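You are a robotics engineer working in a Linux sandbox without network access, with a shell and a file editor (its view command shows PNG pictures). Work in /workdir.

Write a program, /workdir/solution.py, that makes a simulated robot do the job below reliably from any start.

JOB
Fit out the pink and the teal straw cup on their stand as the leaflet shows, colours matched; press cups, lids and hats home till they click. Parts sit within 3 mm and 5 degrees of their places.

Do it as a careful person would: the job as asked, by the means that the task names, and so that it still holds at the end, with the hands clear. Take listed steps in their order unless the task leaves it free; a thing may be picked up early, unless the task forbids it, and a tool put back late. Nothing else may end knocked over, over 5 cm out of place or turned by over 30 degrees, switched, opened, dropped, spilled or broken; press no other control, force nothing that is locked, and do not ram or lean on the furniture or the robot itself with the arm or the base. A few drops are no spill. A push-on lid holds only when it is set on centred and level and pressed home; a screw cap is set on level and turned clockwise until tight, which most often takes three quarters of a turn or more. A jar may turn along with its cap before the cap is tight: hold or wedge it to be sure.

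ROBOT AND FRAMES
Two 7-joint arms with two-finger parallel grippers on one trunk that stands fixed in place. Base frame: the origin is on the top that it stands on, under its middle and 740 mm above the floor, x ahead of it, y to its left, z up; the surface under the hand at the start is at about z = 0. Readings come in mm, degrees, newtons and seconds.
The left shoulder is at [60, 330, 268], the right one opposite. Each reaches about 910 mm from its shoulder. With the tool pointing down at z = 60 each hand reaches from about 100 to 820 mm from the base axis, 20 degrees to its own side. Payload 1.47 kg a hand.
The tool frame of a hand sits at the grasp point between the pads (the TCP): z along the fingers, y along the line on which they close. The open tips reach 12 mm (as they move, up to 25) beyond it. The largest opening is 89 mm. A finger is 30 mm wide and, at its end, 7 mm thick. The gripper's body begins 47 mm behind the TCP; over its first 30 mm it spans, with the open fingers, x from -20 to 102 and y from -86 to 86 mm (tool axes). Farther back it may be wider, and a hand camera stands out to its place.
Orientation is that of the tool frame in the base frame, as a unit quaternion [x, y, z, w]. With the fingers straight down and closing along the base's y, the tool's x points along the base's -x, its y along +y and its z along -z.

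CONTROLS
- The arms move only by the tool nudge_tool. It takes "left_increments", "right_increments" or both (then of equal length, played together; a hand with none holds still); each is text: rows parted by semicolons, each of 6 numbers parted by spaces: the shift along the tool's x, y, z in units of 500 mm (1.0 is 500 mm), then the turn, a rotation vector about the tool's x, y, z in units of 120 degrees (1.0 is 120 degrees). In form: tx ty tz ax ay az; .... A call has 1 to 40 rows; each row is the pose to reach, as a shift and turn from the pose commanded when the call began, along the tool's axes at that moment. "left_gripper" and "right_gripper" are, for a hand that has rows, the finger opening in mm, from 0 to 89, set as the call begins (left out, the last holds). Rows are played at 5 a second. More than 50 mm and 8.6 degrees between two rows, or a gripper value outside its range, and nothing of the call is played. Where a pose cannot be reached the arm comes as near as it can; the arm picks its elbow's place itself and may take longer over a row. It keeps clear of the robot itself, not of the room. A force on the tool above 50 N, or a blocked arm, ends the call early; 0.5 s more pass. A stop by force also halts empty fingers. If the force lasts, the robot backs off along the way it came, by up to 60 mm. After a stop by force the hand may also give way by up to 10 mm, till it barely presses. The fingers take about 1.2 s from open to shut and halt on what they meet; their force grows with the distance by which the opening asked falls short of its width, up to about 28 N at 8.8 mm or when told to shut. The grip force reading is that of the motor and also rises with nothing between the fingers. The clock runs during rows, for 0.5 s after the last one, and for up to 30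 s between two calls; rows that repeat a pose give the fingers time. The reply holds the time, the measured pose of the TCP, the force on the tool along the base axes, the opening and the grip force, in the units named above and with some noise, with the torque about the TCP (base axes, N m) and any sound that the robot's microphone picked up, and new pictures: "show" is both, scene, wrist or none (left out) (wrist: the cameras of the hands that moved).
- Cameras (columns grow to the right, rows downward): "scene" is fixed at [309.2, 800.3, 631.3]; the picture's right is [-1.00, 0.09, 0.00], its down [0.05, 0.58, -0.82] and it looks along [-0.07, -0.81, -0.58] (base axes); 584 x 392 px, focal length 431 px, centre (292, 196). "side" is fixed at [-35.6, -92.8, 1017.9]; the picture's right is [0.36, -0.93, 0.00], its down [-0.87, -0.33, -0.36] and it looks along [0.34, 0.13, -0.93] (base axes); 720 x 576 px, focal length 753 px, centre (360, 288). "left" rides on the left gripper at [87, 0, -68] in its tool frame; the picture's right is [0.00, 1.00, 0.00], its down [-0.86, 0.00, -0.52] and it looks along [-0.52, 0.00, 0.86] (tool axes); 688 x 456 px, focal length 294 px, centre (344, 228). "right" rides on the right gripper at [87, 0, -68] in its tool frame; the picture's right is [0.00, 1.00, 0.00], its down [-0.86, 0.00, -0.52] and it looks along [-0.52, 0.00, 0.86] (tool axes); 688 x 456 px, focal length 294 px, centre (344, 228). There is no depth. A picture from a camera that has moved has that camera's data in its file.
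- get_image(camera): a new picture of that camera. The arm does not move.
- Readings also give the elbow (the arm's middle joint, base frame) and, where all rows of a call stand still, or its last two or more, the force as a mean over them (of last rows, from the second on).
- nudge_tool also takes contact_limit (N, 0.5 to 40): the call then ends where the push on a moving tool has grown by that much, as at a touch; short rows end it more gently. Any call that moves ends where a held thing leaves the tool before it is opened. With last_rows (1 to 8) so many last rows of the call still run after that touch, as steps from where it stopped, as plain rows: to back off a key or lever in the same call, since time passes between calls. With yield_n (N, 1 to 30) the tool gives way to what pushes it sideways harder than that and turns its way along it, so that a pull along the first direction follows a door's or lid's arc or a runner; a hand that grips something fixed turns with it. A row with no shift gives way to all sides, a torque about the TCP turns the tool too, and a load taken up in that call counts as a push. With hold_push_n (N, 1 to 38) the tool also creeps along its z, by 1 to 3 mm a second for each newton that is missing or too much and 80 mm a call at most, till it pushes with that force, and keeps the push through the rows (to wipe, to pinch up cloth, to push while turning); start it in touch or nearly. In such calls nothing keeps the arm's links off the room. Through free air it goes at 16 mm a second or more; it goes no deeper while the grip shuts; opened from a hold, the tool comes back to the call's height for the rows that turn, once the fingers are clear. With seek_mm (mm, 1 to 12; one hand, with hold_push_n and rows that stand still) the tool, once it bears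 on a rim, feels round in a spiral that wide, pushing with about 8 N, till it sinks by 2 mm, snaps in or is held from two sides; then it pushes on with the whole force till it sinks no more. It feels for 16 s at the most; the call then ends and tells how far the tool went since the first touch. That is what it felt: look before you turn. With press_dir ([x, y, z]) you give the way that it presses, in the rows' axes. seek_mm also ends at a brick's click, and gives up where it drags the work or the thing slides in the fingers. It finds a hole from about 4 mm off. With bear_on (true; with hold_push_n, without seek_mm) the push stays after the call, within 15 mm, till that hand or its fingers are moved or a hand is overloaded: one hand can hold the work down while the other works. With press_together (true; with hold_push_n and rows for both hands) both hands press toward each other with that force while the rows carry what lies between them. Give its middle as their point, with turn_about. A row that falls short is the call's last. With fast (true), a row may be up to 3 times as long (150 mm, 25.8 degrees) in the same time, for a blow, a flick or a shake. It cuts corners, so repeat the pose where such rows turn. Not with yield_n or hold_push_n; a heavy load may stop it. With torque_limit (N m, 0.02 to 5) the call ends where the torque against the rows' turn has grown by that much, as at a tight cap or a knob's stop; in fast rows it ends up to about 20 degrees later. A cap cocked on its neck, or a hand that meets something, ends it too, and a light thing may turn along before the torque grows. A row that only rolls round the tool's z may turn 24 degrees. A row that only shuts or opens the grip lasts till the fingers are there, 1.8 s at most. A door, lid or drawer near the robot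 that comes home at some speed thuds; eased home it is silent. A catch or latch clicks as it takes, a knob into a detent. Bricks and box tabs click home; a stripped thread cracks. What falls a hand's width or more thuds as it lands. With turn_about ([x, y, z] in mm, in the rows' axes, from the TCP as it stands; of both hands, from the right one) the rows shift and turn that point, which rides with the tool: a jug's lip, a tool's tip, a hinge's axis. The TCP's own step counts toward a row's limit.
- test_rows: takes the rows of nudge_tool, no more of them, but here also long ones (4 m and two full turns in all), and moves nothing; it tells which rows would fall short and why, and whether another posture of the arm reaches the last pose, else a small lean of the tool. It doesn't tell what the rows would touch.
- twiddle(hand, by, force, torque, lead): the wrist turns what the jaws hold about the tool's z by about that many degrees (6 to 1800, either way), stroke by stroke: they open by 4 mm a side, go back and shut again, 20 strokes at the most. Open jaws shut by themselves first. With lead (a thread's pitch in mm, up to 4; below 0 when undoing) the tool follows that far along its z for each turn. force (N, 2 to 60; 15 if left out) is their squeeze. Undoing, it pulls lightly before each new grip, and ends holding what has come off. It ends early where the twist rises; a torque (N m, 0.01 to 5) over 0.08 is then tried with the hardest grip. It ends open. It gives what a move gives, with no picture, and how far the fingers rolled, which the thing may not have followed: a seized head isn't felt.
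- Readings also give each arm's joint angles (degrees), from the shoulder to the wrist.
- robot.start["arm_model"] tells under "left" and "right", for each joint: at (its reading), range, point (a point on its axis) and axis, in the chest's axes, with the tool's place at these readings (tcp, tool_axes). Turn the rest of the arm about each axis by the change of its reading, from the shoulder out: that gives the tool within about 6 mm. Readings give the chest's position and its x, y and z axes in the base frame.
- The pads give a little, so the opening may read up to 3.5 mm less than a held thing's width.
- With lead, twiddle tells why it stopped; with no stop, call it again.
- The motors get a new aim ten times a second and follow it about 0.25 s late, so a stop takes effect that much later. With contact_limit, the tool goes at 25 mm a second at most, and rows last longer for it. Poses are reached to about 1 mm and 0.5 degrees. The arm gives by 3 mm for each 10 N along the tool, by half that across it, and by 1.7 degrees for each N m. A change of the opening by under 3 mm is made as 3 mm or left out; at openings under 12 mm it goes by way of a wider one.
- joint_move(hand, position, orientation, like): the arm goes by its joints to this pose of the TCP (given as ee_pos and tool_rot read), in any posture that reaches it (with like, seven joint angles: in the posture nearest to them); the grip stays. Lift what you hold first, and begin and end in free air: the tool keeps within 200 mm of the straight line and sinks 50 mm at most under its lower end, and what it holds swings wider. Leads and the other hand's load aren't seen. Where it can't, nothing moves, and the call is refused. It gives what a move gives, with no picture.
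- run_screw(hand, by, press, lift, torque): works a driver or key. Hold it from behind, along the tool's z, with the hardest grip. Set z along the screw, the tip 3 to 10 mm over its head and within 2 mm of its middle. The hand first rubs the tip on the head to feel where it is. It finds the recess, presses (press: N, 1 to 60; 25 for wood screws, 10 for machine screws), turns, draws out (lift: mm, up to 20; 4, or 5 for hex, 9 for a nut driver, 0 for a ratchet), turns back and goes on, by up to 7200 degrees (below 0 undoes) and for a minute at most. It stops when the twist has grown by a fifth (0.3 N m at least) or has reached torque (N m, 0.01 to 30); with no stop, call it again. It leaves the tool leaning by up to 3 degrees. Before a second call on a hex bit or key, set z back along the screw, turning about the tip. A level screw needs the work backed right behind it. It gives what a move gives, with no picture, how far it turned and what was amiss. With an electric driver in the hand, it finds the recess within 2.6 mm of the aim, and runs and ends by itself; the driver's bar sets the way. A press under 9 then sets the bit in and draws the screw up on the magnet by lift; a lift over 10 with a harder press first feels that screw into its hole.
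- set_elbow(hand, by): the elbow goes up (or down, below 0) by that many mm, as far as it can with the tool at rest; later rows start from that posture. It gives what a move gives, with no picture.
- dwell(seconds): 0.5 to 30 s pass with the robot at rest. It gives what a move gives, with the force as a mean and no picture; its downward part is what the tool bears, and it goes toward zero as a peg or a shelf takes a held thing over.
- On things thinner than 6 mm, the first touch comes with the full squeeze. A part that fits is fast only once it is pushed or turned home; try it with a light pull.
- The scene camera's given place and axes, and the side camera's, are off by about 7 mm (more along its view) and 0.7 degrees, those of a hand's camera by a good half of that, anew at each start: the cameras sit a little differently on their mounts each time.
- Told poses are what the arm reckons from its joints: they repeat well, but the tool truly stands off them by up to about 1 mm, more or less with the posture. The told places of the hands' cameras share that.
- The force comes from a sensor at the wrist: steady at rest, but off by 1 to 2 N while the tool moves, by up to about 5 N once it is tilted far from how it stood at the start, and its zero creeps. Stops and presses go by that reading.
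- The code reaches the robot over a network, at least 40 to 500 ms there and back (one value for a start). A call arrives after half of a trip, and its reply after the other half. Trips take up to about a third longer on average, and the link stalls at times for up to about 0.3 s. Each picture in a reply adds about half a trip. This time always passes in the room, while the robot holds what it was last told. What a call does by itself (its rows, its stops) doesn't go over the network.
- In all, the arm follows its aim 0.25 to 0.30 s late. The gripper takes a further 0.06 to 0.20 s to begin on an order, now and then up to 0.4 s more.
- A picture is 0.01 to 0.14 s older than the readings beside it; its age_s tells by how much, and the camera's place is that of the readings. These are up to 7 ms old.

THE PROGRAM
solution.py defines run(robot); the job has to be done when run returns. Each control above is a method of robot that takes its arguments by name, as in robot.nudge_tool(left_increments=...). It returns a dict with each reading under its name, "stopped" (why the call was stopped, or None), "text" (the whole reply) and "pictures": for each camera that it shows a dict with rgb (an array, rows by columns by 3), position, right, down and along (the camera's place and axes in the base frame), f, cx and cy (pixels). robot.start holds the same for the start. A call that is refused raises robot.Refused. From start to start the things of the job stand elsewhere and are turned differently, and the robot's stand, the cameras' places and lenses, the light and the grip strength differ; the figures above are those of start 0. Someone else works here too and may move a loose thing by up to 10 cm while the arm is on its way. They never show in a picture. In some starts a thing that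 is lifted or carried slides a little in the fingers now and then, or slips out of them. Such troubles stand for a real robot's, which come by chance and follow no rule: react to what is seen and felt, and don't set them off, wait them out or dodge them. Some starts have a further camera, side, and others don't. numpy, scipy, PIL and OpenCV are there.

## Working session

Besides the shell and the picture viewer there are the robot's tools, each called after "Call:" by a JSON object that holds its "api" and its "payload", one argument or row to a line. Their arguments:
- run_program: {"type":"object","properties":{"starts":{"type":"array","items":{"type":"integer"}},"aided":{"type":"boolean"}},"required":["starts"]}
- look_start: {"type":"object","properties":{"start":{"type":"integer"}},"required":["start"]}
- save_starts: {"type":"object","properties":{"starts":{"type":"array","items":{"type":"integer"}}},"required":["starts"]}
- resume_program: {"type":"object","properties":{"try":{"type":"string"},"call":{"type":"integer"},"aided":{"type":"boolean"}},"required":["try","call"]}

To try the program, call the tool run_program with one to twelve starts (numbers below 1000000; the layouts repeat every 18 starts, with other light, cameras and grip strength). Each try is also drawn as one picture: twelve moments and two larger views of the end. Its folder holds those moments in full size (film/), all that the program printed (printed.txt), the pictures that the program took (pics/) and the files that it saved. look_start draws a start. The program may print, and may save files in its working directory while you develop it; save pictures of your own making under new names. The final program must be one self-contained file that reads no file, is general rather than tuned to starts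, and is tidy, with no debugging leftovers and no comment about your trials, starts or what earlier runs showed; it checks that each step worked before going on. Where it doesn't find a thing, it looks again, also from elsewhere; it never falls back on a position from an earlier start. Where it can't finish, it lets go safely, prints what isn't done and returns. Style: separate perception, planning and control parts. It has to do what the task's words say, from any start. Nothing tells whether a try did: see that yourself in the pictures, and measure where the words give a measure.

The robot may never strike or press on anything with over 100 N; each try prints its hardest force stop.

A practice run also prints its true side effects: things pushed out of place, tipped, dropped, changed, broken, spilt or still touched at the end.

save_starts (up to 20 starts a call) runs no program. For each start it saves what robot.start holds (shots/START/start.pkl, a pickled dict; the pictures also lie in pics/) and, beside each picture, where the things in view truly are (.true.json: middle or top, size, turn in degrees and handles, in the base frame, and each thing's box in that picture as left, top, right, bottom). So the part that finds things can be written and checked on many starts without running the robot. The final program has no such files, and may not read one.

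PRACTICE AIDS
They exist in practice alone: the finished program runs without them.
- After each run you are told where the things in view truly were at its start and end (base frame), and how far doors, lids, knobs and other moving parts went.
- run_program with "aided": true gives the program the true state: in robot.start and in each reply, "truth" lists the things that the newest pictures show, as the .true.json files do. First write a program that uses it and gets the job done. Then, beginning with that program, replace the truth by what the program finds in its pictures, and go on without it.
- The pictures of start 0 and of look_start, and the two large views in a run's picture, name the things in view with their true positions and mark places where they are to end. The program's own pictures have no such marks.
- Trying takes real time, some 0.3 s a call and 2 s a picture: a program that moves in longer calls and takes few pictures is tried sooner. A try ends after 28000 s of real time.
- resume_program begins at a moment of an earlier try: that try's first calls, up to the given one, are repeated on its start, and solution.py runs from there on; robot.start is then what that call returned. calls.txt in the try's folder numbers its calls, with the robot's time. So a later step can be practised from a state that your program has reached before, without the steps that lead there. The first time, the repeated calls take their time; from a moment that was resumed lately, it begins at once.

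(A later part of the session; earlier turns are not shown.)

```bash
cd /workdir && cat src/70_work.py src/60_control.py src/47_tracking.py
```

```text
SURVEY_HEIGHT = 380.0
TOUCH = 4.0           # The force that counts as a touch.
GRIPPED_PUSH = 10.0   # What the pads can push with before a part slides through them.
GIVE = 0.7            # About how far arm and fingers give for each newton, at the most.


class Worker:
    """Moves one arm safely about the world, to look, to take parts and to fit them."""

    def __init__(self, world, arm, other):
        self.world, self.arm, self.other = world, arm, other
        self.planner = Planner(world, arm, other)
        self.parked, self.pinch = False, None

    def look(self):
        view = self.arm.look(self.other)
        note_view(self, view)  #DEV
        return view

    def high_pose(self):
        return self.planner.above(self.arm.aim, laden_spheres(self.arm.opening, self.arm.load))

    def rise(self):
        if self.high_pose()[2, 3] > self.arm.aim[2, 3] + 2:
            self.arm.glide(self.high_pose())

    def travel(self, ways):
        """To the upper end of the first of the ways to which there is a route; that way."""
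        self.parked = False
        self.rise()
        for way in islice(ways, 5):
            route = self.planner.route(way.posture)
            if route and all(self.arm.swing(posture) for posture in route):
                return way
            note('no way:', 'refused' if route else 'no route')  #DEV
        raise NoWay(f'the {self.arm.side} arm finds no clear route')

    def descend(self, way):
        if self.arm.aim[2, 3] > way.tool[2, 3] + 2:
            self.arm.glide(way.tool)

    def go(self, ways):
        self.descend(self.travel(ways))

    def look_down(self, x, y):
        self.go(self.planner.overhead((x, y, SURVEY_HEIGHT), (0.6 * x + 132, y, 0)))
        return self.look()

    def park(self):
        if not self.parked:
            y = 450 if self.arm.side == 'left' else -330
            self.go(self.planner.overhead((330, y, SURVEY_HEIGHT + 20), (330, y, 0)))
            self.parked = True

    def open_up(self, opening=FULL_OPENING):
        """Sets the opening of an empty hand, up in free air."""
        if self.arm.load is None and abs(self.arm.opening - opening) > 1:
            self.rise()
            self.arm.set_fingers(opening)

    def seize(self, part, grasp):
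        """From the stand-off: round the part, shut on it and lift it."""
        arm, tool = self.arm, part.pose @ grasp.hold
        stand_off = tool @ shift(z=-STAND_OFF)
        arm.glide(tool @ shift(z=5 - STAND_OFF))
        if arm.feel(tool, TOUCH + 1):
            short = np.linalg.norm(arm.pose[:3, 3] - tool[:3, 3])
            if short > 2.5:
                arm.glide(stand_off, 10)
                raise Mishap(f'the fingers met something {short:.0f} mm short of the {part.name}')
            arm.glide(arm.aim @ shift(z=-1))
        arm.wait()
        grip, self.pinch = inverse(arm.pose) @ part.pose, grasp.pinch
        arm.set_fingers(max(grasp.pinch.width - 10, 0))
        arm.wait()
        if not self.holds():
            width = arm.width
            arm.set_fingers(grasp.opening)
            arm.glide(stand_off, 10)
            raise Mishap(f'the fingers shut to {width:.0f} mm on the {part.name}')
        arm.load, part.grip = part, grip
        if arm.feel(moved(arm.aim, Z * 50), 14):
            self.let_go()
            raise Mishap(f'the {part.name} does not come free')

    def holds(self):
        return -5.5 < self.arm.width - self.pinch.width < 2.5

    def check_load(self):
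        if not self.holds():
            raise Mishap(f'the {self.arm.load.name} slipped out of the fingers')

    def deliveries(self, goals, entry, pinch=None):
        """Ways to bring the load, held as it is, over one of the goals."""
        planner = GraspPlanner(self.planner, self.arm.load, pinch or self.pinch, goals, entry)
        return planner.deliveries(inverse(self.arm.load.grip), least=-1.0)

    def ways_to_rest(self):
        """Ways to bring the load over a place to put it down; at worst, leaning as it does."""
        where = self.world, self.arm.load, self.arm.side
        for goals in () if self.pinch.makeshift else resting_places(*where):
            yield from self.deliveries(goals, 0)
        yield from self.deliveries(as_it_lies(*where), 0, replace(self.pinch, makeshift=True))

    def height_over(self, goal):
        return (inverse(goal) @ self.arm.load.pose)[2, 3]

    def tool_for(self, goal, height):
        """The tool pose that has the load at this height over the goal."""
        return goal @ shift(z=height) @ inverse(self.arm.load.grip)

    def lower(self, goal, entry):
        """Lowers the load onto the goal till it touches; the height that is left."""
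        self.arm.glide(self.tool_for(goal, entry + 5), 8)
        self.arm.wait()
        self.arm.feel(self.tool_for(goal, -6), TOUCH, 4)
        note('felt', round(self.height_over(goal), 1))  #DEV
        return self.height_over(goal)

    def ease(self):
        """Takes the push off the tool without moving it."""
        self.arm.wait()
        self.arm.glide(moved(self.arm.aim, Z * (self.arm.pose - self.arm.aim)[2, 3]))

    def push(self, goal):
        """Pushes the load on as hard as the pads allow; the height that is left."""
        self.arm.feel(self.tool_for(goal, -GIVE * GRIPPED_PUSH), GRIPPED_PUSH, 2)
        self.ease()
        note('pushed', round(self.height_over(goal), 1), self.arm.clicked)  #DEV
        return self.height_over(goal)

    def insert(self, kind, goal, feel_round):
        """Brings the lined-up load into its fit; whether it went in. Where it stops on the
        rim, it is tried a little to each side if so asked, and else drawn back."""
        offsets = [(0, 0)]
        if feel_round:
            offsets += [radius * np.array([np.cos(angle), np.sin(angle)])
                        for radius in (1.1, 2.2) for angle in np.arange(6) * np.pi / 3 + radius]
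        for offset in offsets:
            aside = goal @ shift(*offset)
            height = self.lower(aside, kind.entry)
            if height < kind.entry - 3 and (height > 3 or kind.purchase):
                height = self.push(aside)
            if height < min(kind.entry / 2, 15):
                return True
            self.arm.glide(self.tool_for(aside, kind.entry + 5), 8)
        self.arm.glide(self.tool_for(goal, kind.entry + HOVER), 8)
        return False

    def let_go(self):
        """Opens the fingers a little and draws them straight up."""
        arm = self.arm
        arm.set_fingers(self.pinch.width + RELEASE)
        arm.load.grip, arm.load = None, None
        arm.glide(moved(arm.aim, Z * 50), 12)

    def poise(self, kind, place, turns):
        """Brings the fingers over a fitted part, turned by one of these angles."""
        tools = pressing_tool(kind, place @ turn(Z, turns), poised=True)
        self.open_up(kind.purchase.opening + 14 * kind.purchase.grips)
        self.go(self.planner.viewpoints(tools, np.zeros(len(tools))))

    def press(self, kind, place, force):
        """From over a fitted part, gets a purchase on it and presses it down."""
        arm, opening = self.arm, self.arm.opening
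        place = place @ turn(Z, heading(arm.aim) + 180 - heading(place))
        clear = pressing_tool(kind, place, poised=True)
        arm.glide(clear, 8)
        if self.get_purchase(kind.purchase, pressing_tool(kind, place)) and force:
            arm.feel(arm.aim @ shift(z=GIVE * force), force, 2)
            note('pressed', (arm.pose - pressing_tool(kind, place))[2, 3].round(1), arm.force, arm.width, arm.clicked)  #DEV
            self.ease()
        arm.set_fingers(opening)
        arm.glide(clear, 12)

    def get_purchase(self, purchase, seat):
        """Brings the fingers round a part, or their tips onto it; whether they bear on it.
        Tips come down slowly, since a knock may latch a part before it is home."""
        arm = self.arm
        if not purchase.grips:
            return arm.feel(seat @ shift(z=7), TOUCH, 2) and (arm.pose - seat)[2, 3] < 5
        if arm.feel(seat, TOUCH) and (arm.pose - seat)[2, 3] > 5:
            return False
        arm.set_fingers(purchase.opening - 10)
        return abs(arm.width - purchase.opening) < 4


# =====================================================================================
# Control
# =====================================================================================

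class Mishap(Exception):
    """Something did not go as planned; the step is to be looked at and tried again."""


class Arm:
    """One arm with its hand and its camera. aim is the commanded pose, pose the measured."""

    def __init__(self, robot, side):
        self.robot, self.side = robot, side
        self.chain = Chain(robot.start['arm_model'][side], robot.start['chest position'], side)
        self.lens = Lens()
        self.load, self.clicked = None, False
        self.stroke = (0.0,)    # The shifts along z for which room is to be kept.
        self.read(robot.start)
        self.aim, self.opening = self.pose, self.width

    def read(self, reply):
        def value(name):
            return np.array(reply[f'{self.side}_{name}'], float)

        self.pose = pose_of(Rotation.from_quat(value('tool_rot')).as_matrix(), value('ee_pos'))
        self.posture = np.radians(value('joint angles'))
        self.force, self.width = value('contact_force'), float(value('gripper_width'))
        self.reply = reply
        if 'commanded pose is now the measured one' in reply['text']:
            self.aim = self.pose
        self.clicked |= any(line.startswith('heard') and ('snap' in line or 'click' in line)
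                            for line in reply['text'].splitlines())
        if self.load is not None:
            self.load.pose = self.pose @ self.load.grip
        return reply

    def link_spheres(self):
        centres = self.chain.sphere_centres(self.chain.links(self.posture))[0]
        return np.c_[centres, self.chain.spheres[:, 3]]

    def spheres(self):
        return np.vstack([self.link_spheres(), carried(self.pose, hand_spheres(self.width))])

    def room(self):
        """Spheres that the other arm has to keep clear of."""
        hand = coarse_hand(self.opening)
        if self.load is not None:
            hand = np.vstack([hand, (*apply(self.load.grip, [self.load.shape.middle])[0], 40)])
        links = self.link_spheres()
        moving = np.vstack([links[self.chain.owners >= 5], carried(self.pose, hand)])
        return np.vstack([links] + [carried(shift(z=rise), moving) for rise in self.stroke])

    def rows(self, poses):
        """Tool poses, written as a nudge takes them."""
        steps = inverse(self.aim) @ np.array(poses)
        rows = np.c_[steps[:, :3, 3] / 500,
                     Rotation.from_matrix(steps[:, :3, :3]).as_rotvec(degrees=True) / 120]
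        return {f'{self.side}_increments': ';'.join(
            ' '.join(f'{number:.6f}' for number in row) for row in rows)}

    def play(self, poses, opening=None, **options):
        """One nudge through the given tool poses; why it ended early, or None."""
        if opening is not None:
            options[f'{self.side}_gripper'] = self.opening = float(opening)
        reply = self.robot.nudge_tool(**self.rows(poses), **options)
        path, self.aim = [self.aim, *poses], poses[-1]
        self.read(reply)
        if 'as far along as the tool got' in reply['text']:
            self.aim = nearest_on(path, self.pose)
        if 'out of reach' in reply['text']:
            self.aim = self.pose
            return reply['stopped'] or 'out of reach'
        return reply['stopped']

    def move(self, goal, step, **options):
        """A straight move; why it ended early, or None. Empty fingers that come away from
        something which they touched go on."""
        for _ in range(12):
            poses = line_between(self.aim, goal, step)
            stopped = self.play(poses[:40], **options)
            if stopped and 'left the tool' in stopped:
                if self.load is not None:
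                    raise Mishap(f'the {self.load.name} slipped out of the fingers')
            elif stopped or len(poses) <= 40:
                return stopped
        raise Mishap(f'the {self.side} arm does not get on')

    def glide(self, goal, step=30.0):
        """A straight move through free air."""
        stopped = self.move(goal, step)
        if stopped:
            raise Mishap(f'the {self.side} arm was stopped: {stopped}')

    def feel(self, goal, limit, step=5.0):
        """A slow straight move that ends at a touch; whether it did."""
        return bool(self.move(goal, step, contact_limit=limit))

    def swing(self, posture, halvings=2):
        """A joint move to a posture; whether it got there. One that is refused, as happens near
        the robot's own body, is made in halves, and a short piece by rows along the same path."""
        tool = self.chain.tool(posture)[0]
        try:
            reply = self.robot.joint_move(
                hand=self.side, position=tool[:3, 3].tolist(),
                orientation=Rotation.from_matrix(tool[:3, :3]).as_quat().tolist(),
                like=np.degrees(posture).tolist())
        except self.robot.Refused:
            if not halvings:
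                return self.trace(posture)
            return (self.swing((self.posture + posture) / 2, halvings - 1)
                    and self.swing(posture, halvings - 1))
        self.aim = tool
        if self.read(reply)['stopped']:
            raise Mishap(f'the {self.side} arm was stopped: {reply["stopped"]}')
        return True

    def trace(self, posture):
        """Leads the tool along the path of a joint move; whether the arm could follow it."""
        stops = [self.aim, *self.chain.tool(np.linspace(self.posture, posture, 5)[1:])]
        poses = np.vstack([line_between(*ends, 20.0) for ends in zip(stops, stops[1:])])
        if len(poses) > 40 or 'short' in self.robot.test_rows(**self.rows(poses))['text']:
            return False
        return not self.play(poses) and np.abs(self.posture - posture).max() < np.radians(30)

    def set_fingers(self, opening):
        self.play([self.aim] * 2, opening)

    def wait(self, seconds=0.5):
        return self.read(self.robot.dwell(seconds=seconds))

    def view(self, picture, other):
        screens = np.vstack([carried(self.pose, finger_spheres(self.width)), other.spheres()])
        return View(picture, self.lens, self.pose, screens)

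    def look(self, other):
        """Lets the arms come to rest and takes a picture with this hand's camera."""
        other.read(self.wait())
        return self.view(self.robot.get_image(camera=self.side)['pictures'][self.side], other)


# =====================================================================================
# Perception: keeping track of things
# =====================================================================================

FIRM_SUPPORT, GOOD_SUPPORT = 0.3, 0.42
STRAW_PIVOT = Z * 110   # Where a fitted straw passes through the lid.


def steady(thing):
    """A thing that seems to rest nearly on an end or on its side does so exactly."""
    axis = thing.pose[:3, 2]
    for rest in (Z, -Z, unit(axis * [1, 1, 0])):
        if thing.name != 'straw' and degrees_between(axis, rest) < 3:
            thing.pose = aligned(thing.pose, rest, thing.shape.middle)


def resting_belief(thing):
    if thing.name in ('stand', 'board'):
        return belief(thing, 3, 0.3, 0.05, 2)
    upright = abs(thing.pose[2, 2]) > 0.999
    yaw = 0.1 if upright and not KINDS[thing.name].period else 6
    return belief(thing, 3, 0.3 if upright else 0.8, 0.15 if upright else 2, yaw,
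                  pivot=thing.shape.middle)


def still_there(thing, views, things, least=FIRM_SUPPORT):
    """Whether the views show a thing about where it was, None if they cannot tell.
    If they show it well, its pose is brought up to date."""
    views = views_of(thing.middle, views, 3)
    if not views:
        return None
    others, trial = [each for each in things if each is not thing], replace(thing)
    found = fit_widely(resting_belief(trial), reversals(trial), views, others)
    if found.refutes(GOOD_SUPPORT):
        trial = replace(thing)
        found = fit_widely(resting_belief(trial), ring_of(5), views, others)
    note('still', thing, trial, found)  #DEV
    if found.count < ENOUGH_EDGES:
        return None
    if found.support > FIRM_SUPPORT:
        thing.pose = trial.pose
    return not found.refutes(least)


def pad_contact(grip, pinch):
    """The point of a held part that lies between the middles of the pads."""
    middle = apply(inverse(grip @ pinch.frame), [Z * (tip_depth(pinch.width) - 12)])[0]
    return apply(pinch.frame, [Z * np.clip(middle[2], pinch.bottom, pinch.top)])[0]


def held_belief(part, tool, pinch):
    """The pads fix a held part across themselves; along them it may have slid and turned."""
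    return belief(part, (2, 0.5), 2, (0.7, 3), 0.7, tool[:3, :3], pad_contact(part.grip, pinch),
                  spin=3 if KINDS[part.name].period else 0)


def follow_slide(part, tool, pinch, views, things):
    """Finds a held part in the fingers, also if it has slid there; its fit."""
    others, trial = [each for each in things if each is not part], replace(part)
    pivot = tool @ shift(*apply(part.grip, [pad_contact(part.grip, pinch)])[0])
    lean = min(11, 400 / part.shape.reach)
    for leans in ((0,), (-lean, lean), lean * np.array([-4, -3, -2, 0, 2, 3, 4])):
        motions = [pivot @ shift(aside, 0, deeper) @ turn(Y, degrees) @ inverse(pivot)
                   for aside, deeper, degrees in product((-6, 0, 6), (-6, 0, 6, 12), leans)]
        found = fit_widely(held_belief(trial, tool, pinch), motions, views, others,
                           favour=1.04 if len(views) > 1 else 1.25)
        if found.support > 0.55:
            break
    note('held', _tw(part.pose, trial.pose), found, _true(trial))  #DEV
    if found.support > FIRM_SUPPORT:
        part.pose, part.grip = trial.pose, inverse(tool) @ trial.pose
    return found


def stack_beliefs(stack):
    """Beliefs in the things that carry the next part. stack maps names to the stand and to the
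    parts fitted on one of its seats."""
    beliefs = [belief(stack['stand'], 1.5, 0.3, 0.05, 1)]
    column = [stack[name] for name in ('boot', 'cup', 'lid') if name in stack]
    if column:
        beliefs.append(replace(belief(column[0], 1.5, 0.3, 0.1, 0.1), riders=column[1:]))
    if 'straw' in stack:
        upright = replace(stack['straw'], pose=aligned(stack['straw'].pose, Z, STRAW_PIVOT))
        beliefs.append(replace(belief(upright, 0.6, 0.3, 1.0, 0.1, pivot=STRAW_PIVOT),
                               thing=stack['straw']))
    return beliefs


def follow_stack(stack, views, things):
    """Finds the fitted parts again, which have some play, and aligns the views with them."""
    square_up(stack)
    for expected in stack_beliefs(stack)[1:]:
        fit_widely(expected, ring_of(2.2), views, things)
    fit(stack_beliefs(stack), views, things, keep_shifts=True)


def see_together(part, tool, pinch, stack, views, things):
    """Finds a held part and the stack under it; whether the views bear both out."""
    follow_stack(stack, views, things)
    follow_slide(part, tool, pinch, views, things)
    before = part.pose  #DEV
    fits = fit([held_belief(part, tool, pinch), *stack_beliefs(stack)], views, things, (3, 2, 1.5))
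    note_lineup(part, before, stack, fits)  #DEV
    part.grip = inverse(tool) @ part.pose
    return not any(each.refutes(0.25) for each in fits)


def find_fitted(part, views, things):
    """Finds a part near the place where it was fitted; its fit."""
    kind = KINDS[part.name]
    expected = belief(part, 1.5, 2, 0.8, 3 if kind.period else 0.1,
                      pivot=STRAW_PIVOT * (kind.name == 'straw'))
    return fit_widely(expected, [shift(z=3), shift(z=6), *ring_of(2), *ring_of(5, 8)], views, things)


def square_up(stack):
    """Puts the fitted parts at the heights, and on the axes, that their fits allow."""
    stand = stack['stand']
    stand.pose = shift(*stand.pose[:2, 3]) @ turn(Z, heading(stand.pose))
    for name, part in stack.items():
        kind = KINDS[name]
        if name in ('cup', 'lid'):
            part.pose = moved(part.pose, stack[kind.mate].pose[:3, 3] - part.pose[:3, 3])
        if name == 'straw':
            part.pose = moved(part.pose, stack['lid'].middle - apply(part.pose, [STRAW_PIVOT])[0])
        elif name != 'hat':
            part.pose = aligned(part.pose, Z)
        if kind.mate:
            part.pose = moved(part.pose, Z * (STAND_TOP + kind.seat - part.pose[2, 3]))
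```

```bash
cd /workdir && cat src/50_planning.py src/55_grasps.py
```

```text
# =====================================================================================
# Planning
# =====================================================================================

SWIVELS = (0, 30, 60, -30)
DETOURS = np.array([(0, 0, 50), (0, 0, 110), (0, 0, 180), (-70, 0, 10), (-70, 0, 60), (80, 0, 60)])
RISKY = 20.0   # The cost of what will most likely fail.
JOINT_WEIGHTS = np.array([1.0, 1.0, 0.8, 0.8, 0.5, 0.5, 0.3])


class NoWay(Exception):
    """No safe motion was found for what was asked."""


@dataclass
class Way:
    """A posture up in free air, the tool pose straight under it, and the posture at the end."""
    posture: np.ndarray
    tool: np.ndarray
    last_posture: np.ndarray


def laden_spheres(opening, load=None):
    """Spheres round a hand and what it holds, in the tool frame."""
    spheres = hand_spheres(opening)
    spheres[-len(PALM_SPHERES):, 3] += 4
    if load is None:
        return spheres
    points = apply(load.grip, load.shape.surface(6.0))
    return np.vstack([spheres, np.c_[points, np.zeros(len(points))]])


def lowest(tools, spheres):
    return (apply(tools, spheres[:, :3])[..., 2] - spheres[:, 3]).min(-1)


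def camera_tool(eye, target, roll):
    """The tool pose that puts the hand's camera at the eye, looking at the target."""
    along = unit(np.subtract(target, eye))
    right = np.cross(along, Z) if along[2] > -0.9 else -Y + along * along[1]
    right = unit(right)
    camera = pose_of(np.array([right, np.cross(along, right), along]).T, eye)
    return camera @ turn(Z, roll) @ inverse(CAMERA_MOUNT)


class Planner:
    """Finds postures and routes that keep one arm, its hand and its load clear.
    It reckons with the given opening of the fingers, else with the present one."""

    def __init__(self, world, arm, other, opening=None):
        self.world, self.arm, self.other, self.opening = world, arm, other, opening
        self.random = np.random.default_rng(0)

    def hand_gaps(self, tools, spheres, skip=()):
        """The least distance from spheres in the tool frame to the things, for each tool pose."""
        return self.world.gaps(apply(tools, spheres[:, :3]), spheres[:, 3], skip).min(-1)

    def arm_gaps(self, postures):
        """The least distance from the arm to the things, the room and the rest of the robot."""
        chain = self.arm.chain
        links = chain.links(postures)
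        centres, radii = chain.sphere_centres(links), chain.spheres[:, 3]
        free = chain.owners >= 1
        gaps = self.world.gaps(centres[:, free], radii[free]).min(1)
        hand = coarse_hand(self.opening or self.arm.opening)
        centres = np.hstack([centres, apply(links[:, 7] @ chain.rest_tool, hand[:, :3])])
        radii, owners = np.r_[radii, hand[:, 3]], np.r_[chain.owners, np.full(len(hand), 7)]

        def least(moving, others, other_radii):
            apart = centres[:, moving, None] - others[..., None, :, :]
            apart = np.sqrt(np.einsum('...i,...i', apart, apart))
            return (apart - radii[moving, None] - other_radii).min((1, 2))

        fixed = np.vstack([MAST_SPHERES, self.other.room()])
        trunk, forearm = owners <= 3, owners == 4
        return np.min([gaps, least(owners >= 3, fixed[:, :3], fixed[:, 3]) - 10,
                       least(owners >= 6, centres[:, trunk], radii[trunk]),
                       least(owners >= 7, centres[:, forearm], radii[forearm])], axis=0)

    def postures(self, tools, near=None):
        """The best posture for each tool pose, and its cost, infinite where there is none."""
        near = self.arm.posture if near is None else near
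        options, valid = self.arm.chain.solutions(tools, SWIVELS)
        costs = np.full(valid.shape, np.inf)
        if valid.any():
            found = options[valid]
            gaps = self.arm_gaps(found)
            room = np.degrees(self.arm.chain.joint_room(found))
            straight_wrist = np.exp(-(np.degrees(found[:, 5]) / 16) ** 2)
            cost = (6 * np.exp(-gaps / 15) + 6 * np.exp(-room / 8) + 3 * straight_wrist
                    + 0.3 * np.abs(found - near) @ JOINT_WEIGHTS + 0.4 * np.abs(found[:, 4]))
            costs[valid] = np.where(gaps > 12, cost, np.inf)
        rows, best = np.arange(len(tools)), costs.argmin(1)
        return options[rows, best], costs[rows, best] + RISKY * self.crowding(tools)

    def crowding(self, tools):
        """How likely the robot is to refuse its hand this near to the foot of the arm."""
        hand = coarse_hand(self.opening or self.arm.opening)
        foot = FOOT_SPHERES[:, :3] + self.arm.chain.points[0] * [1, 1, 0]
        apart = np.linalg.norm(apply(tools, hand[:, :3])[:, :, None] - foot, axis=-1)
        return ramp((apart - hand[:, 3:] - FOOT_SPHERES[:, 3]).min((1, 2)), 10, -5)

    def glide(self, posture, *tools):
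        """The posture after straight tool moves through these poses, or None if unsafe."""
        chain, passed = self.arm.chain, [posture]
        for goal in tools:
            for tool in line_between(chain.tool(passed[-1])[0], goal, 25.0):
                reached, miss = chain.solve(passed[-1][None], tool[None], 6)
                if miss[0] > 0.5 or np.abs(reached[0] - passed[-1]).max() > np.radians(22):
                    return None
                passed.append(reached[0])
        passed = np.array(passed)
        if chain.joint_room(passed).min() < np.radians(3) or self.arm_gaps(passed).min() < 6:
            return None
        return passed[-1]

    def above(self, tool, spheres):
        """The pose over this one at which the hand may travel."""
        rise = max(0.0, self.world.safe_height + 25 - lowest(tool, spheres))
        return moved(tool, Z * rise)

    def way_down(self, posture, tools, spheres):
        """The way from the travelling height through these tool poses, or None. It ends in the
        given posture if that can be reached so, else it starts in the best one."""
        top = self.above(tools[0], spheres)
        gaps = self.hand_gaps(np.linspace(tools[0], top, 9), spheres)
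        if gaps.min() < min(gaps[0] - 1, 8):
            return None
        high = self.glide(posture, *tools[-2::-1], top)
        if high is None:
            (high,), (cost,) = self.postures(top[None])
            posture = self.glide(high, *tools) if np.isfinite(cost) else None
        return None if posture is None else Way(high, tools[0], posture)

    def viewpoints(self, tools, costs):
        """Yields ways to the best of these tool poses, first those that are easy to get to."""
        spheres = laden_spheres(self.arm.opening, self.arm.load)
        costs = np.where(self.hand_gaps(tools, spheres) > 20, costs, np.inf)
        order, hard = np.argsort(costs)[:np.isfinite(costs).sum()], []
        for first in range(0, min(len(order), 360), 60):
            batch = order[first:first + 60]
            postures, efforts = self.postures(tools[batch])
            totals = efforts + costs[batch] + 0.4 * np.abs(postures - self.arm.posture) @ JOINT_WEIGHTS
            for best in np.argsort(totals)[:min(6, np.isfinite(totals).sum())]:
                way = self.way_down(postures[best], [tools[batch[best]]], spheres)
                if way is not None and self.route(way.posture, spreads=(0,)):
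                    yield way
                elif way is not None:
                    hard.append(way)
        yield from hard

    def overhead(self, eye, target):
        rolls = np.arange(-60, 61, 15)
        nearby = [(0, 0, 0), (-25, 0, 0), (25, 0, 0), (0, -30, 0), (0, 30, 0), (0, 0, 40)]
        tools = np.vstack([camera_tool(np.add(eye, off), target, 180 + rolls) for off in nearby])
        return self.viewpoints(tools, np.add.outer(np.linalg.norm(nearby, axis=1) / 15,
                                                  np.abs(rolls) / 50).ravel())

    def sidelong(self, target, other_eye, skip):
        """Ways to look at a point from the side, unlike the view from the other eye."""
        azimuths, rises, distances = np.array(list(product(
            np.radians(np.arange(0, 360, 15)), np.radians([22, 34, 48]), (200, 245, 300)))).T
        ways = np.c_[np.cos(rises) * np.cos(azimuths), np.cos(rises) * np.sin(azimuths),
                     np.sin(rises)]
        sights = target + ways[:, None] * np.arange(45, 200, 12)[:, None]
        robot = self.other.spheres()
        gaps = np.minimum(self.world.gaps(sights, skip=skip).min(1),
                          (np.linalg.norm(sights[:, :, None] - robot[:, :3], axis=-1)
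                           - robot[:, 3]).min((1, 2)))
        costs = 6 * np.exp(-np.maximum(gaps, -10) / 10) + (distances - 200) / 50 + rises
        other_way = unit(other_eye - target)
        costs += 3 * (ways @ other_way) ** 4 + 3 * (unit(ways[:, :2]) @ unit(other_way[:2])) ** 4
        costs += 1.5 * (1 - ways[:, 1] * np.sign(self.arm.chain.points[0, 1]))
        rolls = np.array([0, 180, 135, 225, 90, 270])
        tools = np.vstack([camera_tool(target + way * distance, target, rolls)
                           for way, distance in zip(ways, distances)])
        return self.viewpoints(tools, np.add.outer(costs, [0, 0, 0.3, 0.3, 0.5, 0.5]).ravel())

    def gaps(self, postures):
        tools = self.arm.chain.tool(postures)
        spheres = laden_spheres(self.arm.opening, self.arm.load)
        return np.min([self.arm_gaps(postures), self.hand_gaps(tools, spheres),
                       lowest(tools, spheres) - self.world.safe_height], axis=0)

    def route(self, goal, spreads=(0, 10, 18, 28, 40)):
        """Postures to pass through, by joint moves, from the present one to the goal; none if
        there is no clear route. Detours are drawn at random, with these spreads in degrees."""
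        chain, ends = self.arm.chain, np.array([self.arm.posture, goal])
        end_gaps = self.gaps(ends)
        nodes, needs = list(ends), list(np.minimum(end_gaps - 2, 20))
        direct = np.linspace(*ends, 3)
        offered = np.vstack([chain.solve(direct, moved(chain.tool(direct), detour), 12)[0]
                             for detour in DETOURS])
        seeds, blocked, free = offered, set(), set()
        for spread in spreads:
            if spread:
                first, second = seeds[self.random.integers(len(seeds), size=(2, 90))]
                offered = (first + self.random.random((90, 1)) * (second - first)
                           + np.radians(spread) * self.random.normal(size=(90, 7)))
            usable = (chain.joint_room(offered) > np.radians(4)) & (self.gaps(offered) > 20)
            nodes += list(offered[usable][:25])
            needs += [18.0] * (len(nodes) - len(needs))
            path = self.search(np.array(nodes), needs, blocked, free)
            if path is not None:
                return [stop for a, b in zip(path, path[1:]) for stop in self.split(a, b)]
        return []

    def search(self, nodes, needs, blocked, free):
        """The shortest clear path from node 0 to node 1; edges are checked when wanted."""
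        lengths = np.linalg.norm((nodes[:, None] - nodes) * JOINT_WEIGHTS, axis=-1) + 0.25
        for _ in range(60):
            for a, b in blocked:
                lengths[a, b] = lengths[b, a] = np.inf
            before = csgraph.dijkstra(lengths, indices=1, return_predecessors=True)[1]
            if before[0] < 0:
                return None
            path = [0]
            while path[-1] != 1:
                path.append(before[path[-1]])
            for a, b in zip(path, path[1:]):
                if (a, b) not in free and not self.edge_clear(nodes[[a, b]], needs[a], needs[b]):
                    blocked.add((a, b))
                    break
                free.add((a, b))
            else:
                return nodes[path]
        return None

    def edge_clear(self, ends, need_first, need_last):
        count = int(np.abs(ends[1] - ends[0]) @ (600, 600, 450, 450, 280, 280, 130) / 16) + 3
        travel = np.linspace(0, 1, count)
        needs = np.min([need_first + 0.6 * np.arange(count), np.full(count, 18.0),
                        need_last + 0.6 * np.arange(count)[::-1]], axis=0)
        postures = ends[0] + travel[:, None] * (ends[1] - ends[0])
        coarse = slice(2, None, 5)
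        return ((self.gaps(postures[coarse]) >= needs[coarse]).all()
                and (self.gaps(postures) >= needs).all())

    def split(self, start, end):
        """Cuts a joint move into pieces over which the tool stays near a straight line."""
        places = self.arm.chain.tool(np.linspace(start, end, 9))[:, :3, 3]
        bulge = np.linalg.norm(places - np.linspace(places[0], places[-1], 9), axis=1).max()
        sink = min(places[0, 2], places[-1, 2]) - places[:, 2].min()
        if bulge < 120 and sink < 30:
            return [end]
        middle = (start + end) / 2
        return self.split(start, middle) + self.split(middle, end)



PITCHES = (0, *(sign * pitch for pitch in (8, 15, 22, *range(30, 151, 15)) for sign in (1, -1)))
PAD_HALF_WIDTH, PAD_LENGTH = 14.5, 36.0
STAND_OFF = 45.0      # From where the hand last looks at a part to where it shuts on it.
HOVER = 18.0          # From the mouth of a fit to where a part is lined up with it.
SLACKS = (3, 7, 12)   # How far over its place a part that does not click may be let go.
RELEASE = 9.0         # How far the fingers open to let go.


@dataclass
class Grasp:
    """How to take a part. hold is the tool's pose in the part's frame."""
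    cost: float
    pinch: Pinch
    hold: np.ndarray
    opening: float
    posture: np.ndarray = None
    way: Way = None


@lru_cache(maxsize=500)
def pad_layouts(kind, pinch, pitch):
    """Tool poses, pitched from the part's axis, that lay the pads on a pinch; their costs."""
    tip, span = tip_depth(pinch.width), pinch.top - pinch.bottom
    centres = np.linspace(pinch.bottom, pinch.top, 2 * int(np.ceil(span / 13)) + 1)[1::2]
    offsets = (0, -4, 4, -8, 8, -11, 11) if pitch and pinch.spread < 8 else (0,)
    tools = np.array([shift(z=centre) @ turn(Y, 180 + pitch) @ shift(-aside, 0, depth - tip)
                      for centre in centres for aside in offsets
                      for depth in (1, 2, 3, 4, 5.5, 7.5, 10, 14, 19)])
    lines = np.linspace(Z * pinch.bottom, Z * pinch.top, 41) + X * pinch.spread * np.array([[[-1]], [[1]]])
    x, _, z = np.moveaxis(apply(inverse(tools)[:, None], lines), -1, 0)
    within = np.minimum(PAD_HALF_WIDTH - np.abs(x), np.minimum(tip - z, z - tip + PAD_LENGTH)).min(1)
    length = (within > 0).mean(1) * span
    costs = 4 * np.maximum(1 - length / min(span, 24), 0) + 4 * np.exp(-within.max(1) / 2.5)
    if kind.name == 'cup' and pitch:
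        middle = (lines[0, :, 2] * (within > 0)).sum(1) / np.maximum((within > 0).sum(1), 1)
        costs += np.abs(middle - kind.shape.middle[2]) / 20
    usable = length > 0.4 * min(span, 24)
    return tools[usable], costs[usable] + pinch.cost


def makeshift_pinches(part):
    """Level pinches on a part as it lies, wherever its two outermost points face each other."""
    points, pinches = apply(part.pose, part.shape.edges.point), []
    for facing in turn(Z, np.arange(0, 180, 15)):
        seen = apply(inverse(facing), points)
        ends = np.array([seen[side > side.max() - 0.3].mean(0) for side in (-seen[:, 1], seen[:, 1])])
        aside, width, _ = np.abs(ends[1] - ends[0])
        frame = inverse(part.pose) @ facing @ shift(*ends.mean(0)[:2], ends[:, 2].min())
        if width < FULL_OPENING - 12 and aside < min(width / 2, 15):
            pinches.append(Pinch(width, -1, 1, (0, 180), frame, 4 * aside / width, aside / 2, True))
    return pinches


def tightness(gaps, least):
    """The cost of coming so near to something."""
    return np.where(gaps > least, 2.5 * np.exp(-np.maximum(gaps - least, 0) / 1.5), np.inf)


def awkwardness(tools):
    """A leaning tool is worse than an upright one, above all with one finger the lower."""
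    return (degrees_between(tools[:, :3, 2], -Z) / 70) ** 2 + 6 * tools[:, 2, 1] ** 2


class GraspPlanner:
    """Finds how one arm can take a part by one pinch and bring it to one of its goals without
    letting go. The part has to come down onto the goal from entry above it."""

    def __init__(self, planner, part, pinch, goals, entry):
        self.part, self.pinch, self.goals, self.entry = part, pinch, goals, entry
        self.kind = KINDS[part.name]
        self.openings = np.minimum(pinch.width + np.array([18, 12, 7]), FULL_OPENING)
        self.planner = Planner(planner.world, planner.arm, planner.other, self.openings[0])
        self.all_round = not (self.kind.period or pinch.makeshift)
        self.slacks = [slack for slack in SLACKS
                       if not entry or (slack <= entry / 3 and not self.kind.purchase)]

    def offers(self, pitch, shunned):
        """For each azimuth at this pitch the best grasp, the cheapest first."""
        layouts, layout_costs = pad_layouts(self.kind, self.pinch, pitch)
        frames = self.pinch.frame @ turn(Z, self.pinch.azimuths)
        offers, place_costs = [], None
        for frame in frames[(self.part.pose @ frames @ layouts[0])[:, 2, 2] < 0.1]:
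            holds = frame @ layouts
            costs, openings = self.pick_costs(holds)
            if not np.isfinite(costs).any():
                continue
            if place_costs is None or not self.all_round:
                place_costs = self.place_costs(self.squared(holds))[0].min(0)
            costs += layout_costs + place_costs + abs(pitch) / 45
            costs += sum(4 * (np.linalg.norm(holds[0, :3, :3] - other.hold[:3, :3]) < 0.6)
                         for other in shunned)
            best = costs.argmin()
            if np.isfinite(costs[best]):
                offers.append(Grasp(costs[best], self.pinch, holds[best], openings[best]))
        if offers:
            tools = self.part.pose @ np.array([offer.hold for offer in offers])
            postures, efforts = self.planner.postures(tools)
            for offer, posture, effort in zip(offers, postures, efforts + awkwardness(tools)):
                offer.posture, offer.cost = posture, offer.cost + effort
        return sorted(offers, key=lambda offer: offer.cost)

    def squared(self, holds):
        """Holds on a round part, turned about its axis till they close along its y."""
        if not self.all_round:
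            return holds
        return turn(Z, np.degrees(np.arctan2(holds[..., 0, 1], holds[..., 1, 1]))) @ holds

    def own_gaps(self, holds, spheres):
        """The least distance from spheres on the tool to the part itself."""
        centres = apply(holds, spheres[:, :3])
        distances = self.part.shape.distance(centres.reshape(-1, 3)).reshape(centres.shape[:-1])
        return (distances - spheres[:, 3]).min(-1)

    def pick_costs(self, holds):
        """For each hold the cost of reaching it where the part lies, and the opening to use."""
        planner, tools, skip = self.planner, self.part.pose @ holds, (self.part,)
        palm = np.vstack([PALM_SPHERES, (0, 0, -52, 5)])
        costs = np.where(self.own_gaps(holds, palm) > 8, 0.0, np.inf)
        costs += tightness(planner.hand_gaps(tools, laden_spheres(self.pinch.width), skip), 0.6)
        eyes = (tools @ shift(z=-STAND_OFF) @ CAMERA_MOUNT)[:, :3, 3]
        sights = np.linspace(self.part.middle, eyes, 12)[1:]
        costs += 2 * (planner.world.gaps(sights, skip=skip).min(0) < 1)
        usable = np.flatnonzero(np.isfinite(costs))
        options = np.full((3, len(holds)), np.inf)
        for option, opening, narrowness in zip(options, self.openings, (0, 0.4, 1.5)):
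            if len(usable):
                spheres = np.vstack([carried(shift(z=-back), laden_spheres(opening))
                                     for back in (0, STAND_OFF)])
                gaps = np.minimum(planner.hand_gaps(tools[usable], spheres, skip),
                                  self.own_gaps(holds[usable], spheres))
                option[usable] = narrowness + tightness(gaps, 1.5)
        return costs + options.min(0), self.openings[options.argmin(0)]

    def place_costs(self, holds, least=1.0):
        """The cost of letting go at each goal with each hold, and a posture for each goal."""
        tools, width = self.goals[:, None] @ holds, self.pinch.width
        spheres = np.vstack([laden_spheres(width), laden_spheres(width + RELEASE)])
        own_gaps = self.own_gaps(holds, laden_spheres(width + RELEASE))
        costs = np.inf
        for slack in (0, *self.slacks):
            gaps = self.planner.hand_gaps(moved(tools, Z * slack), spheres, (self.part,))
            costs = np.minimum(costs, 0.6 * slack + tightness(np.minimum(gaps, own_gaps), least))
            if np.isfinite(costs).all():
                break
        postures = np.zeros((len(self.goals), 7))
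        usable = np.flatnonzero(np.isfinite(costs).any(1))
        if len(usable):
            samples = tools[usable, costs[usable].argmin(1)]
            postures[usable], efforts = self.planner.postures(samples)
            costs[usable] += (efforts + awkwardness(samples))[:, None]
        return costs, postures

    def laden(self, hold):
        return laden_spheres(self.pinch.width, replace(self.part, grip=inverse(hold)))

    def deliveries(self, hold, least=1.0):
        """Yields ways down to over a goal with the part in this hold, the best first."""
        hold = self.squared(hold)
        costs, postures = self.place_costs(hold[None], least)
        for goal in np.argsort(costs[:, 0])[:min(6, np.isfinite(costs).sum())]:
            last = self.goals[goal] @ hold
            way = self.planner.way_down(
                postures[goal], [moved(last, Z * (self.entry + HOVER)), last], self.laden(hold))
            if way is not None:
                yield way

    def find_way(self, grasp):
        """Whether the arm can come to the part, lift it, and come down with it at a goal."""
        planner, tool, laden = self.planner, self.part.pose @ grasp.hold, self.laden(grasp.hold)
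        grasp.way = planner.way_down(grasp.posture, [tool @ shift(z=-STAND_OFF), tool],
                                     laden_spheres(grasp.opening))
        if grasp.way is None:
            return False
        lift = line_between(tool, planner.above(tool, laden), 12.0)
        gaps = planner.hand_gaps(np.array([tool, *lift]), laden, (self.part,))
        return (gaps.min() > min(gaps[0], 0) - 2
                and planner.glide(grasp.way.last_posture, lift[-1]) is not None
                and any(self.deliveries(grasp.hold)))


def best_grasp(planners, shunned):
    """The best grasp whose ways are free, if possible unlike the shunned ones; or None."""
    best, bound = None, np.inf
    groups = [(planner.pinch.cost + abs(pitch) / 45 + 3, planner, pitch)
              for planner, pitch in product(planners, PITCHES)]
    for least_cost, planner, pitch in sorted(groups, key=lambda group: group[0]):
        if least_cost > bound:
            break
        for grasp in planner.offers(pitch, shunned)[:5]:
            if grasp.cost < bound and planner.find_way(grasp):
                best, bound = grasp, grasp.cost
    return best


def turns_of(kind, pose):
    """The poses in which a part looks as it does in this one."""
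    return pose @ turn(Z, np.arange(0, 360, kind.period or 15))


def place_of(kind, colour, stack):
    """Where a part belongs, going by where its mate is now."""
    stand, mate = stack['stand'].pose, stack[kind.mate].pose
    if kind.mate == 'stand':
        return stand @ shift(SEAT_OFFSETS[colour], 0, STAND_TOP + kind.seat)
    place = mate @ shift(z=kind.seat - KINDS[kind.mate].seat)
    if kind.name == 'charm':
        top = mate @ shift(z=STRAW.high[2])
        place = shift(*(top[:2, 3] + place[:2, 3]) / 2, place[2, 3])
    return place @ turn(Z, heading(stand) - heading(place))


def upright_place(kind, stack):
    """Where a part belongs on the axis of a cup."""
    return shift(*stack['cup'].pose[:2, 3], STAND_TOP + kind.seat)


def pressing_tool(kind, place, poised=False):
    """The tool pose with the finger tips on a part's purchase, or poised clear above the part."""
    height = kind.shape.high[2] + 27 if poised else kind.purchase.height
    return place @ shift(z=height + tip_depth(kind.purchase.opening)) @ turn(Y, 180)


def nearest_turn(kind, place, pose):
    """Of the poses that are as good as place, the one that is turned least from pose."""
    yaw = heading(inverse(place) @ pose)
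    return place @ turn(Z, yaw - (wrapped(yaw, kind.period) if kind.period else 0))


def free_spot(world, part, side):
    """The middle of a flat and empty patch of the table or a board, on an arm's side."""
    cell = 5.0
    x, y = np.meshgrid(np.arange(130, 520, cell), np.arange(-520, 520, cell), indexing='ij')
    heights = np.array([4, 11, 16, 22, 40, 55, 90])
    points = np.stack(np.broadcast_arrays(x[..., None], y[..., None], heights), -1)
    filled = world.gaps(points, skip=(part,)) < 2.5
    clear = ~filled[..., 1:].any(-1)
    room = cell * sum(ndimage.distance_transform_edt(np.pad(clear & level, 1))[1:-1, 1:-1]
                      for level in (filled[..., 0], ~filled[..., 0]))
    merit = (np.minimum(room, part.shape.reach + 45)
             - 0.08 * np.hypot(x - 340, y - (250 if side == 'left' else -220)))
    best = np.unravel_index(merit.argmax(), merit.shape)
    return x[best], y[best], BOARD_TOP * filled[best][0]


def as_it_lies(world, part, side):
    """The poses on a free spot in which a part leans as it does now."""
    underside = apply(part.pose, part.shape.edges.point)[:, 2].min()
    return (shift(*free_spot(world, part, side)) @ turn(Z, np.arange(0, 360, 30))
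            @ moved(part.pose, -np.r_[part.middle[:2], underside]))


def resting_places(world, part, side):
    """Yields sets of poses in which a part can be put down for a while, the handiest first."""
    kind = KINDS[part.name]
    if part.name == 'handles':
        for board in world.named('board'):
            if board.colour == part.colour:
                yield board.pose @ shift(*board.shape.solids[1].centre[:2], 12) @ turn(
                    Z, np.arange(0, 360, 15))
        return
    spot = shift(*free_spot(world, part, side))
    for tilt in {'charm': (0,), 'straw': (90,), 'hat': (0, 106)}.get(part.name, (0, 90)):
        pose = level_y(rest_poses(kind, tilt, 0.0)[0])
        yield (np.vstack([spot @ turn(Z, np.arange(0, 360, 30)) @ pose @ roll
                          for roll in turn(Z, (0, 180))])
               if tilt else turns_of(kind, spot @ pose))
```

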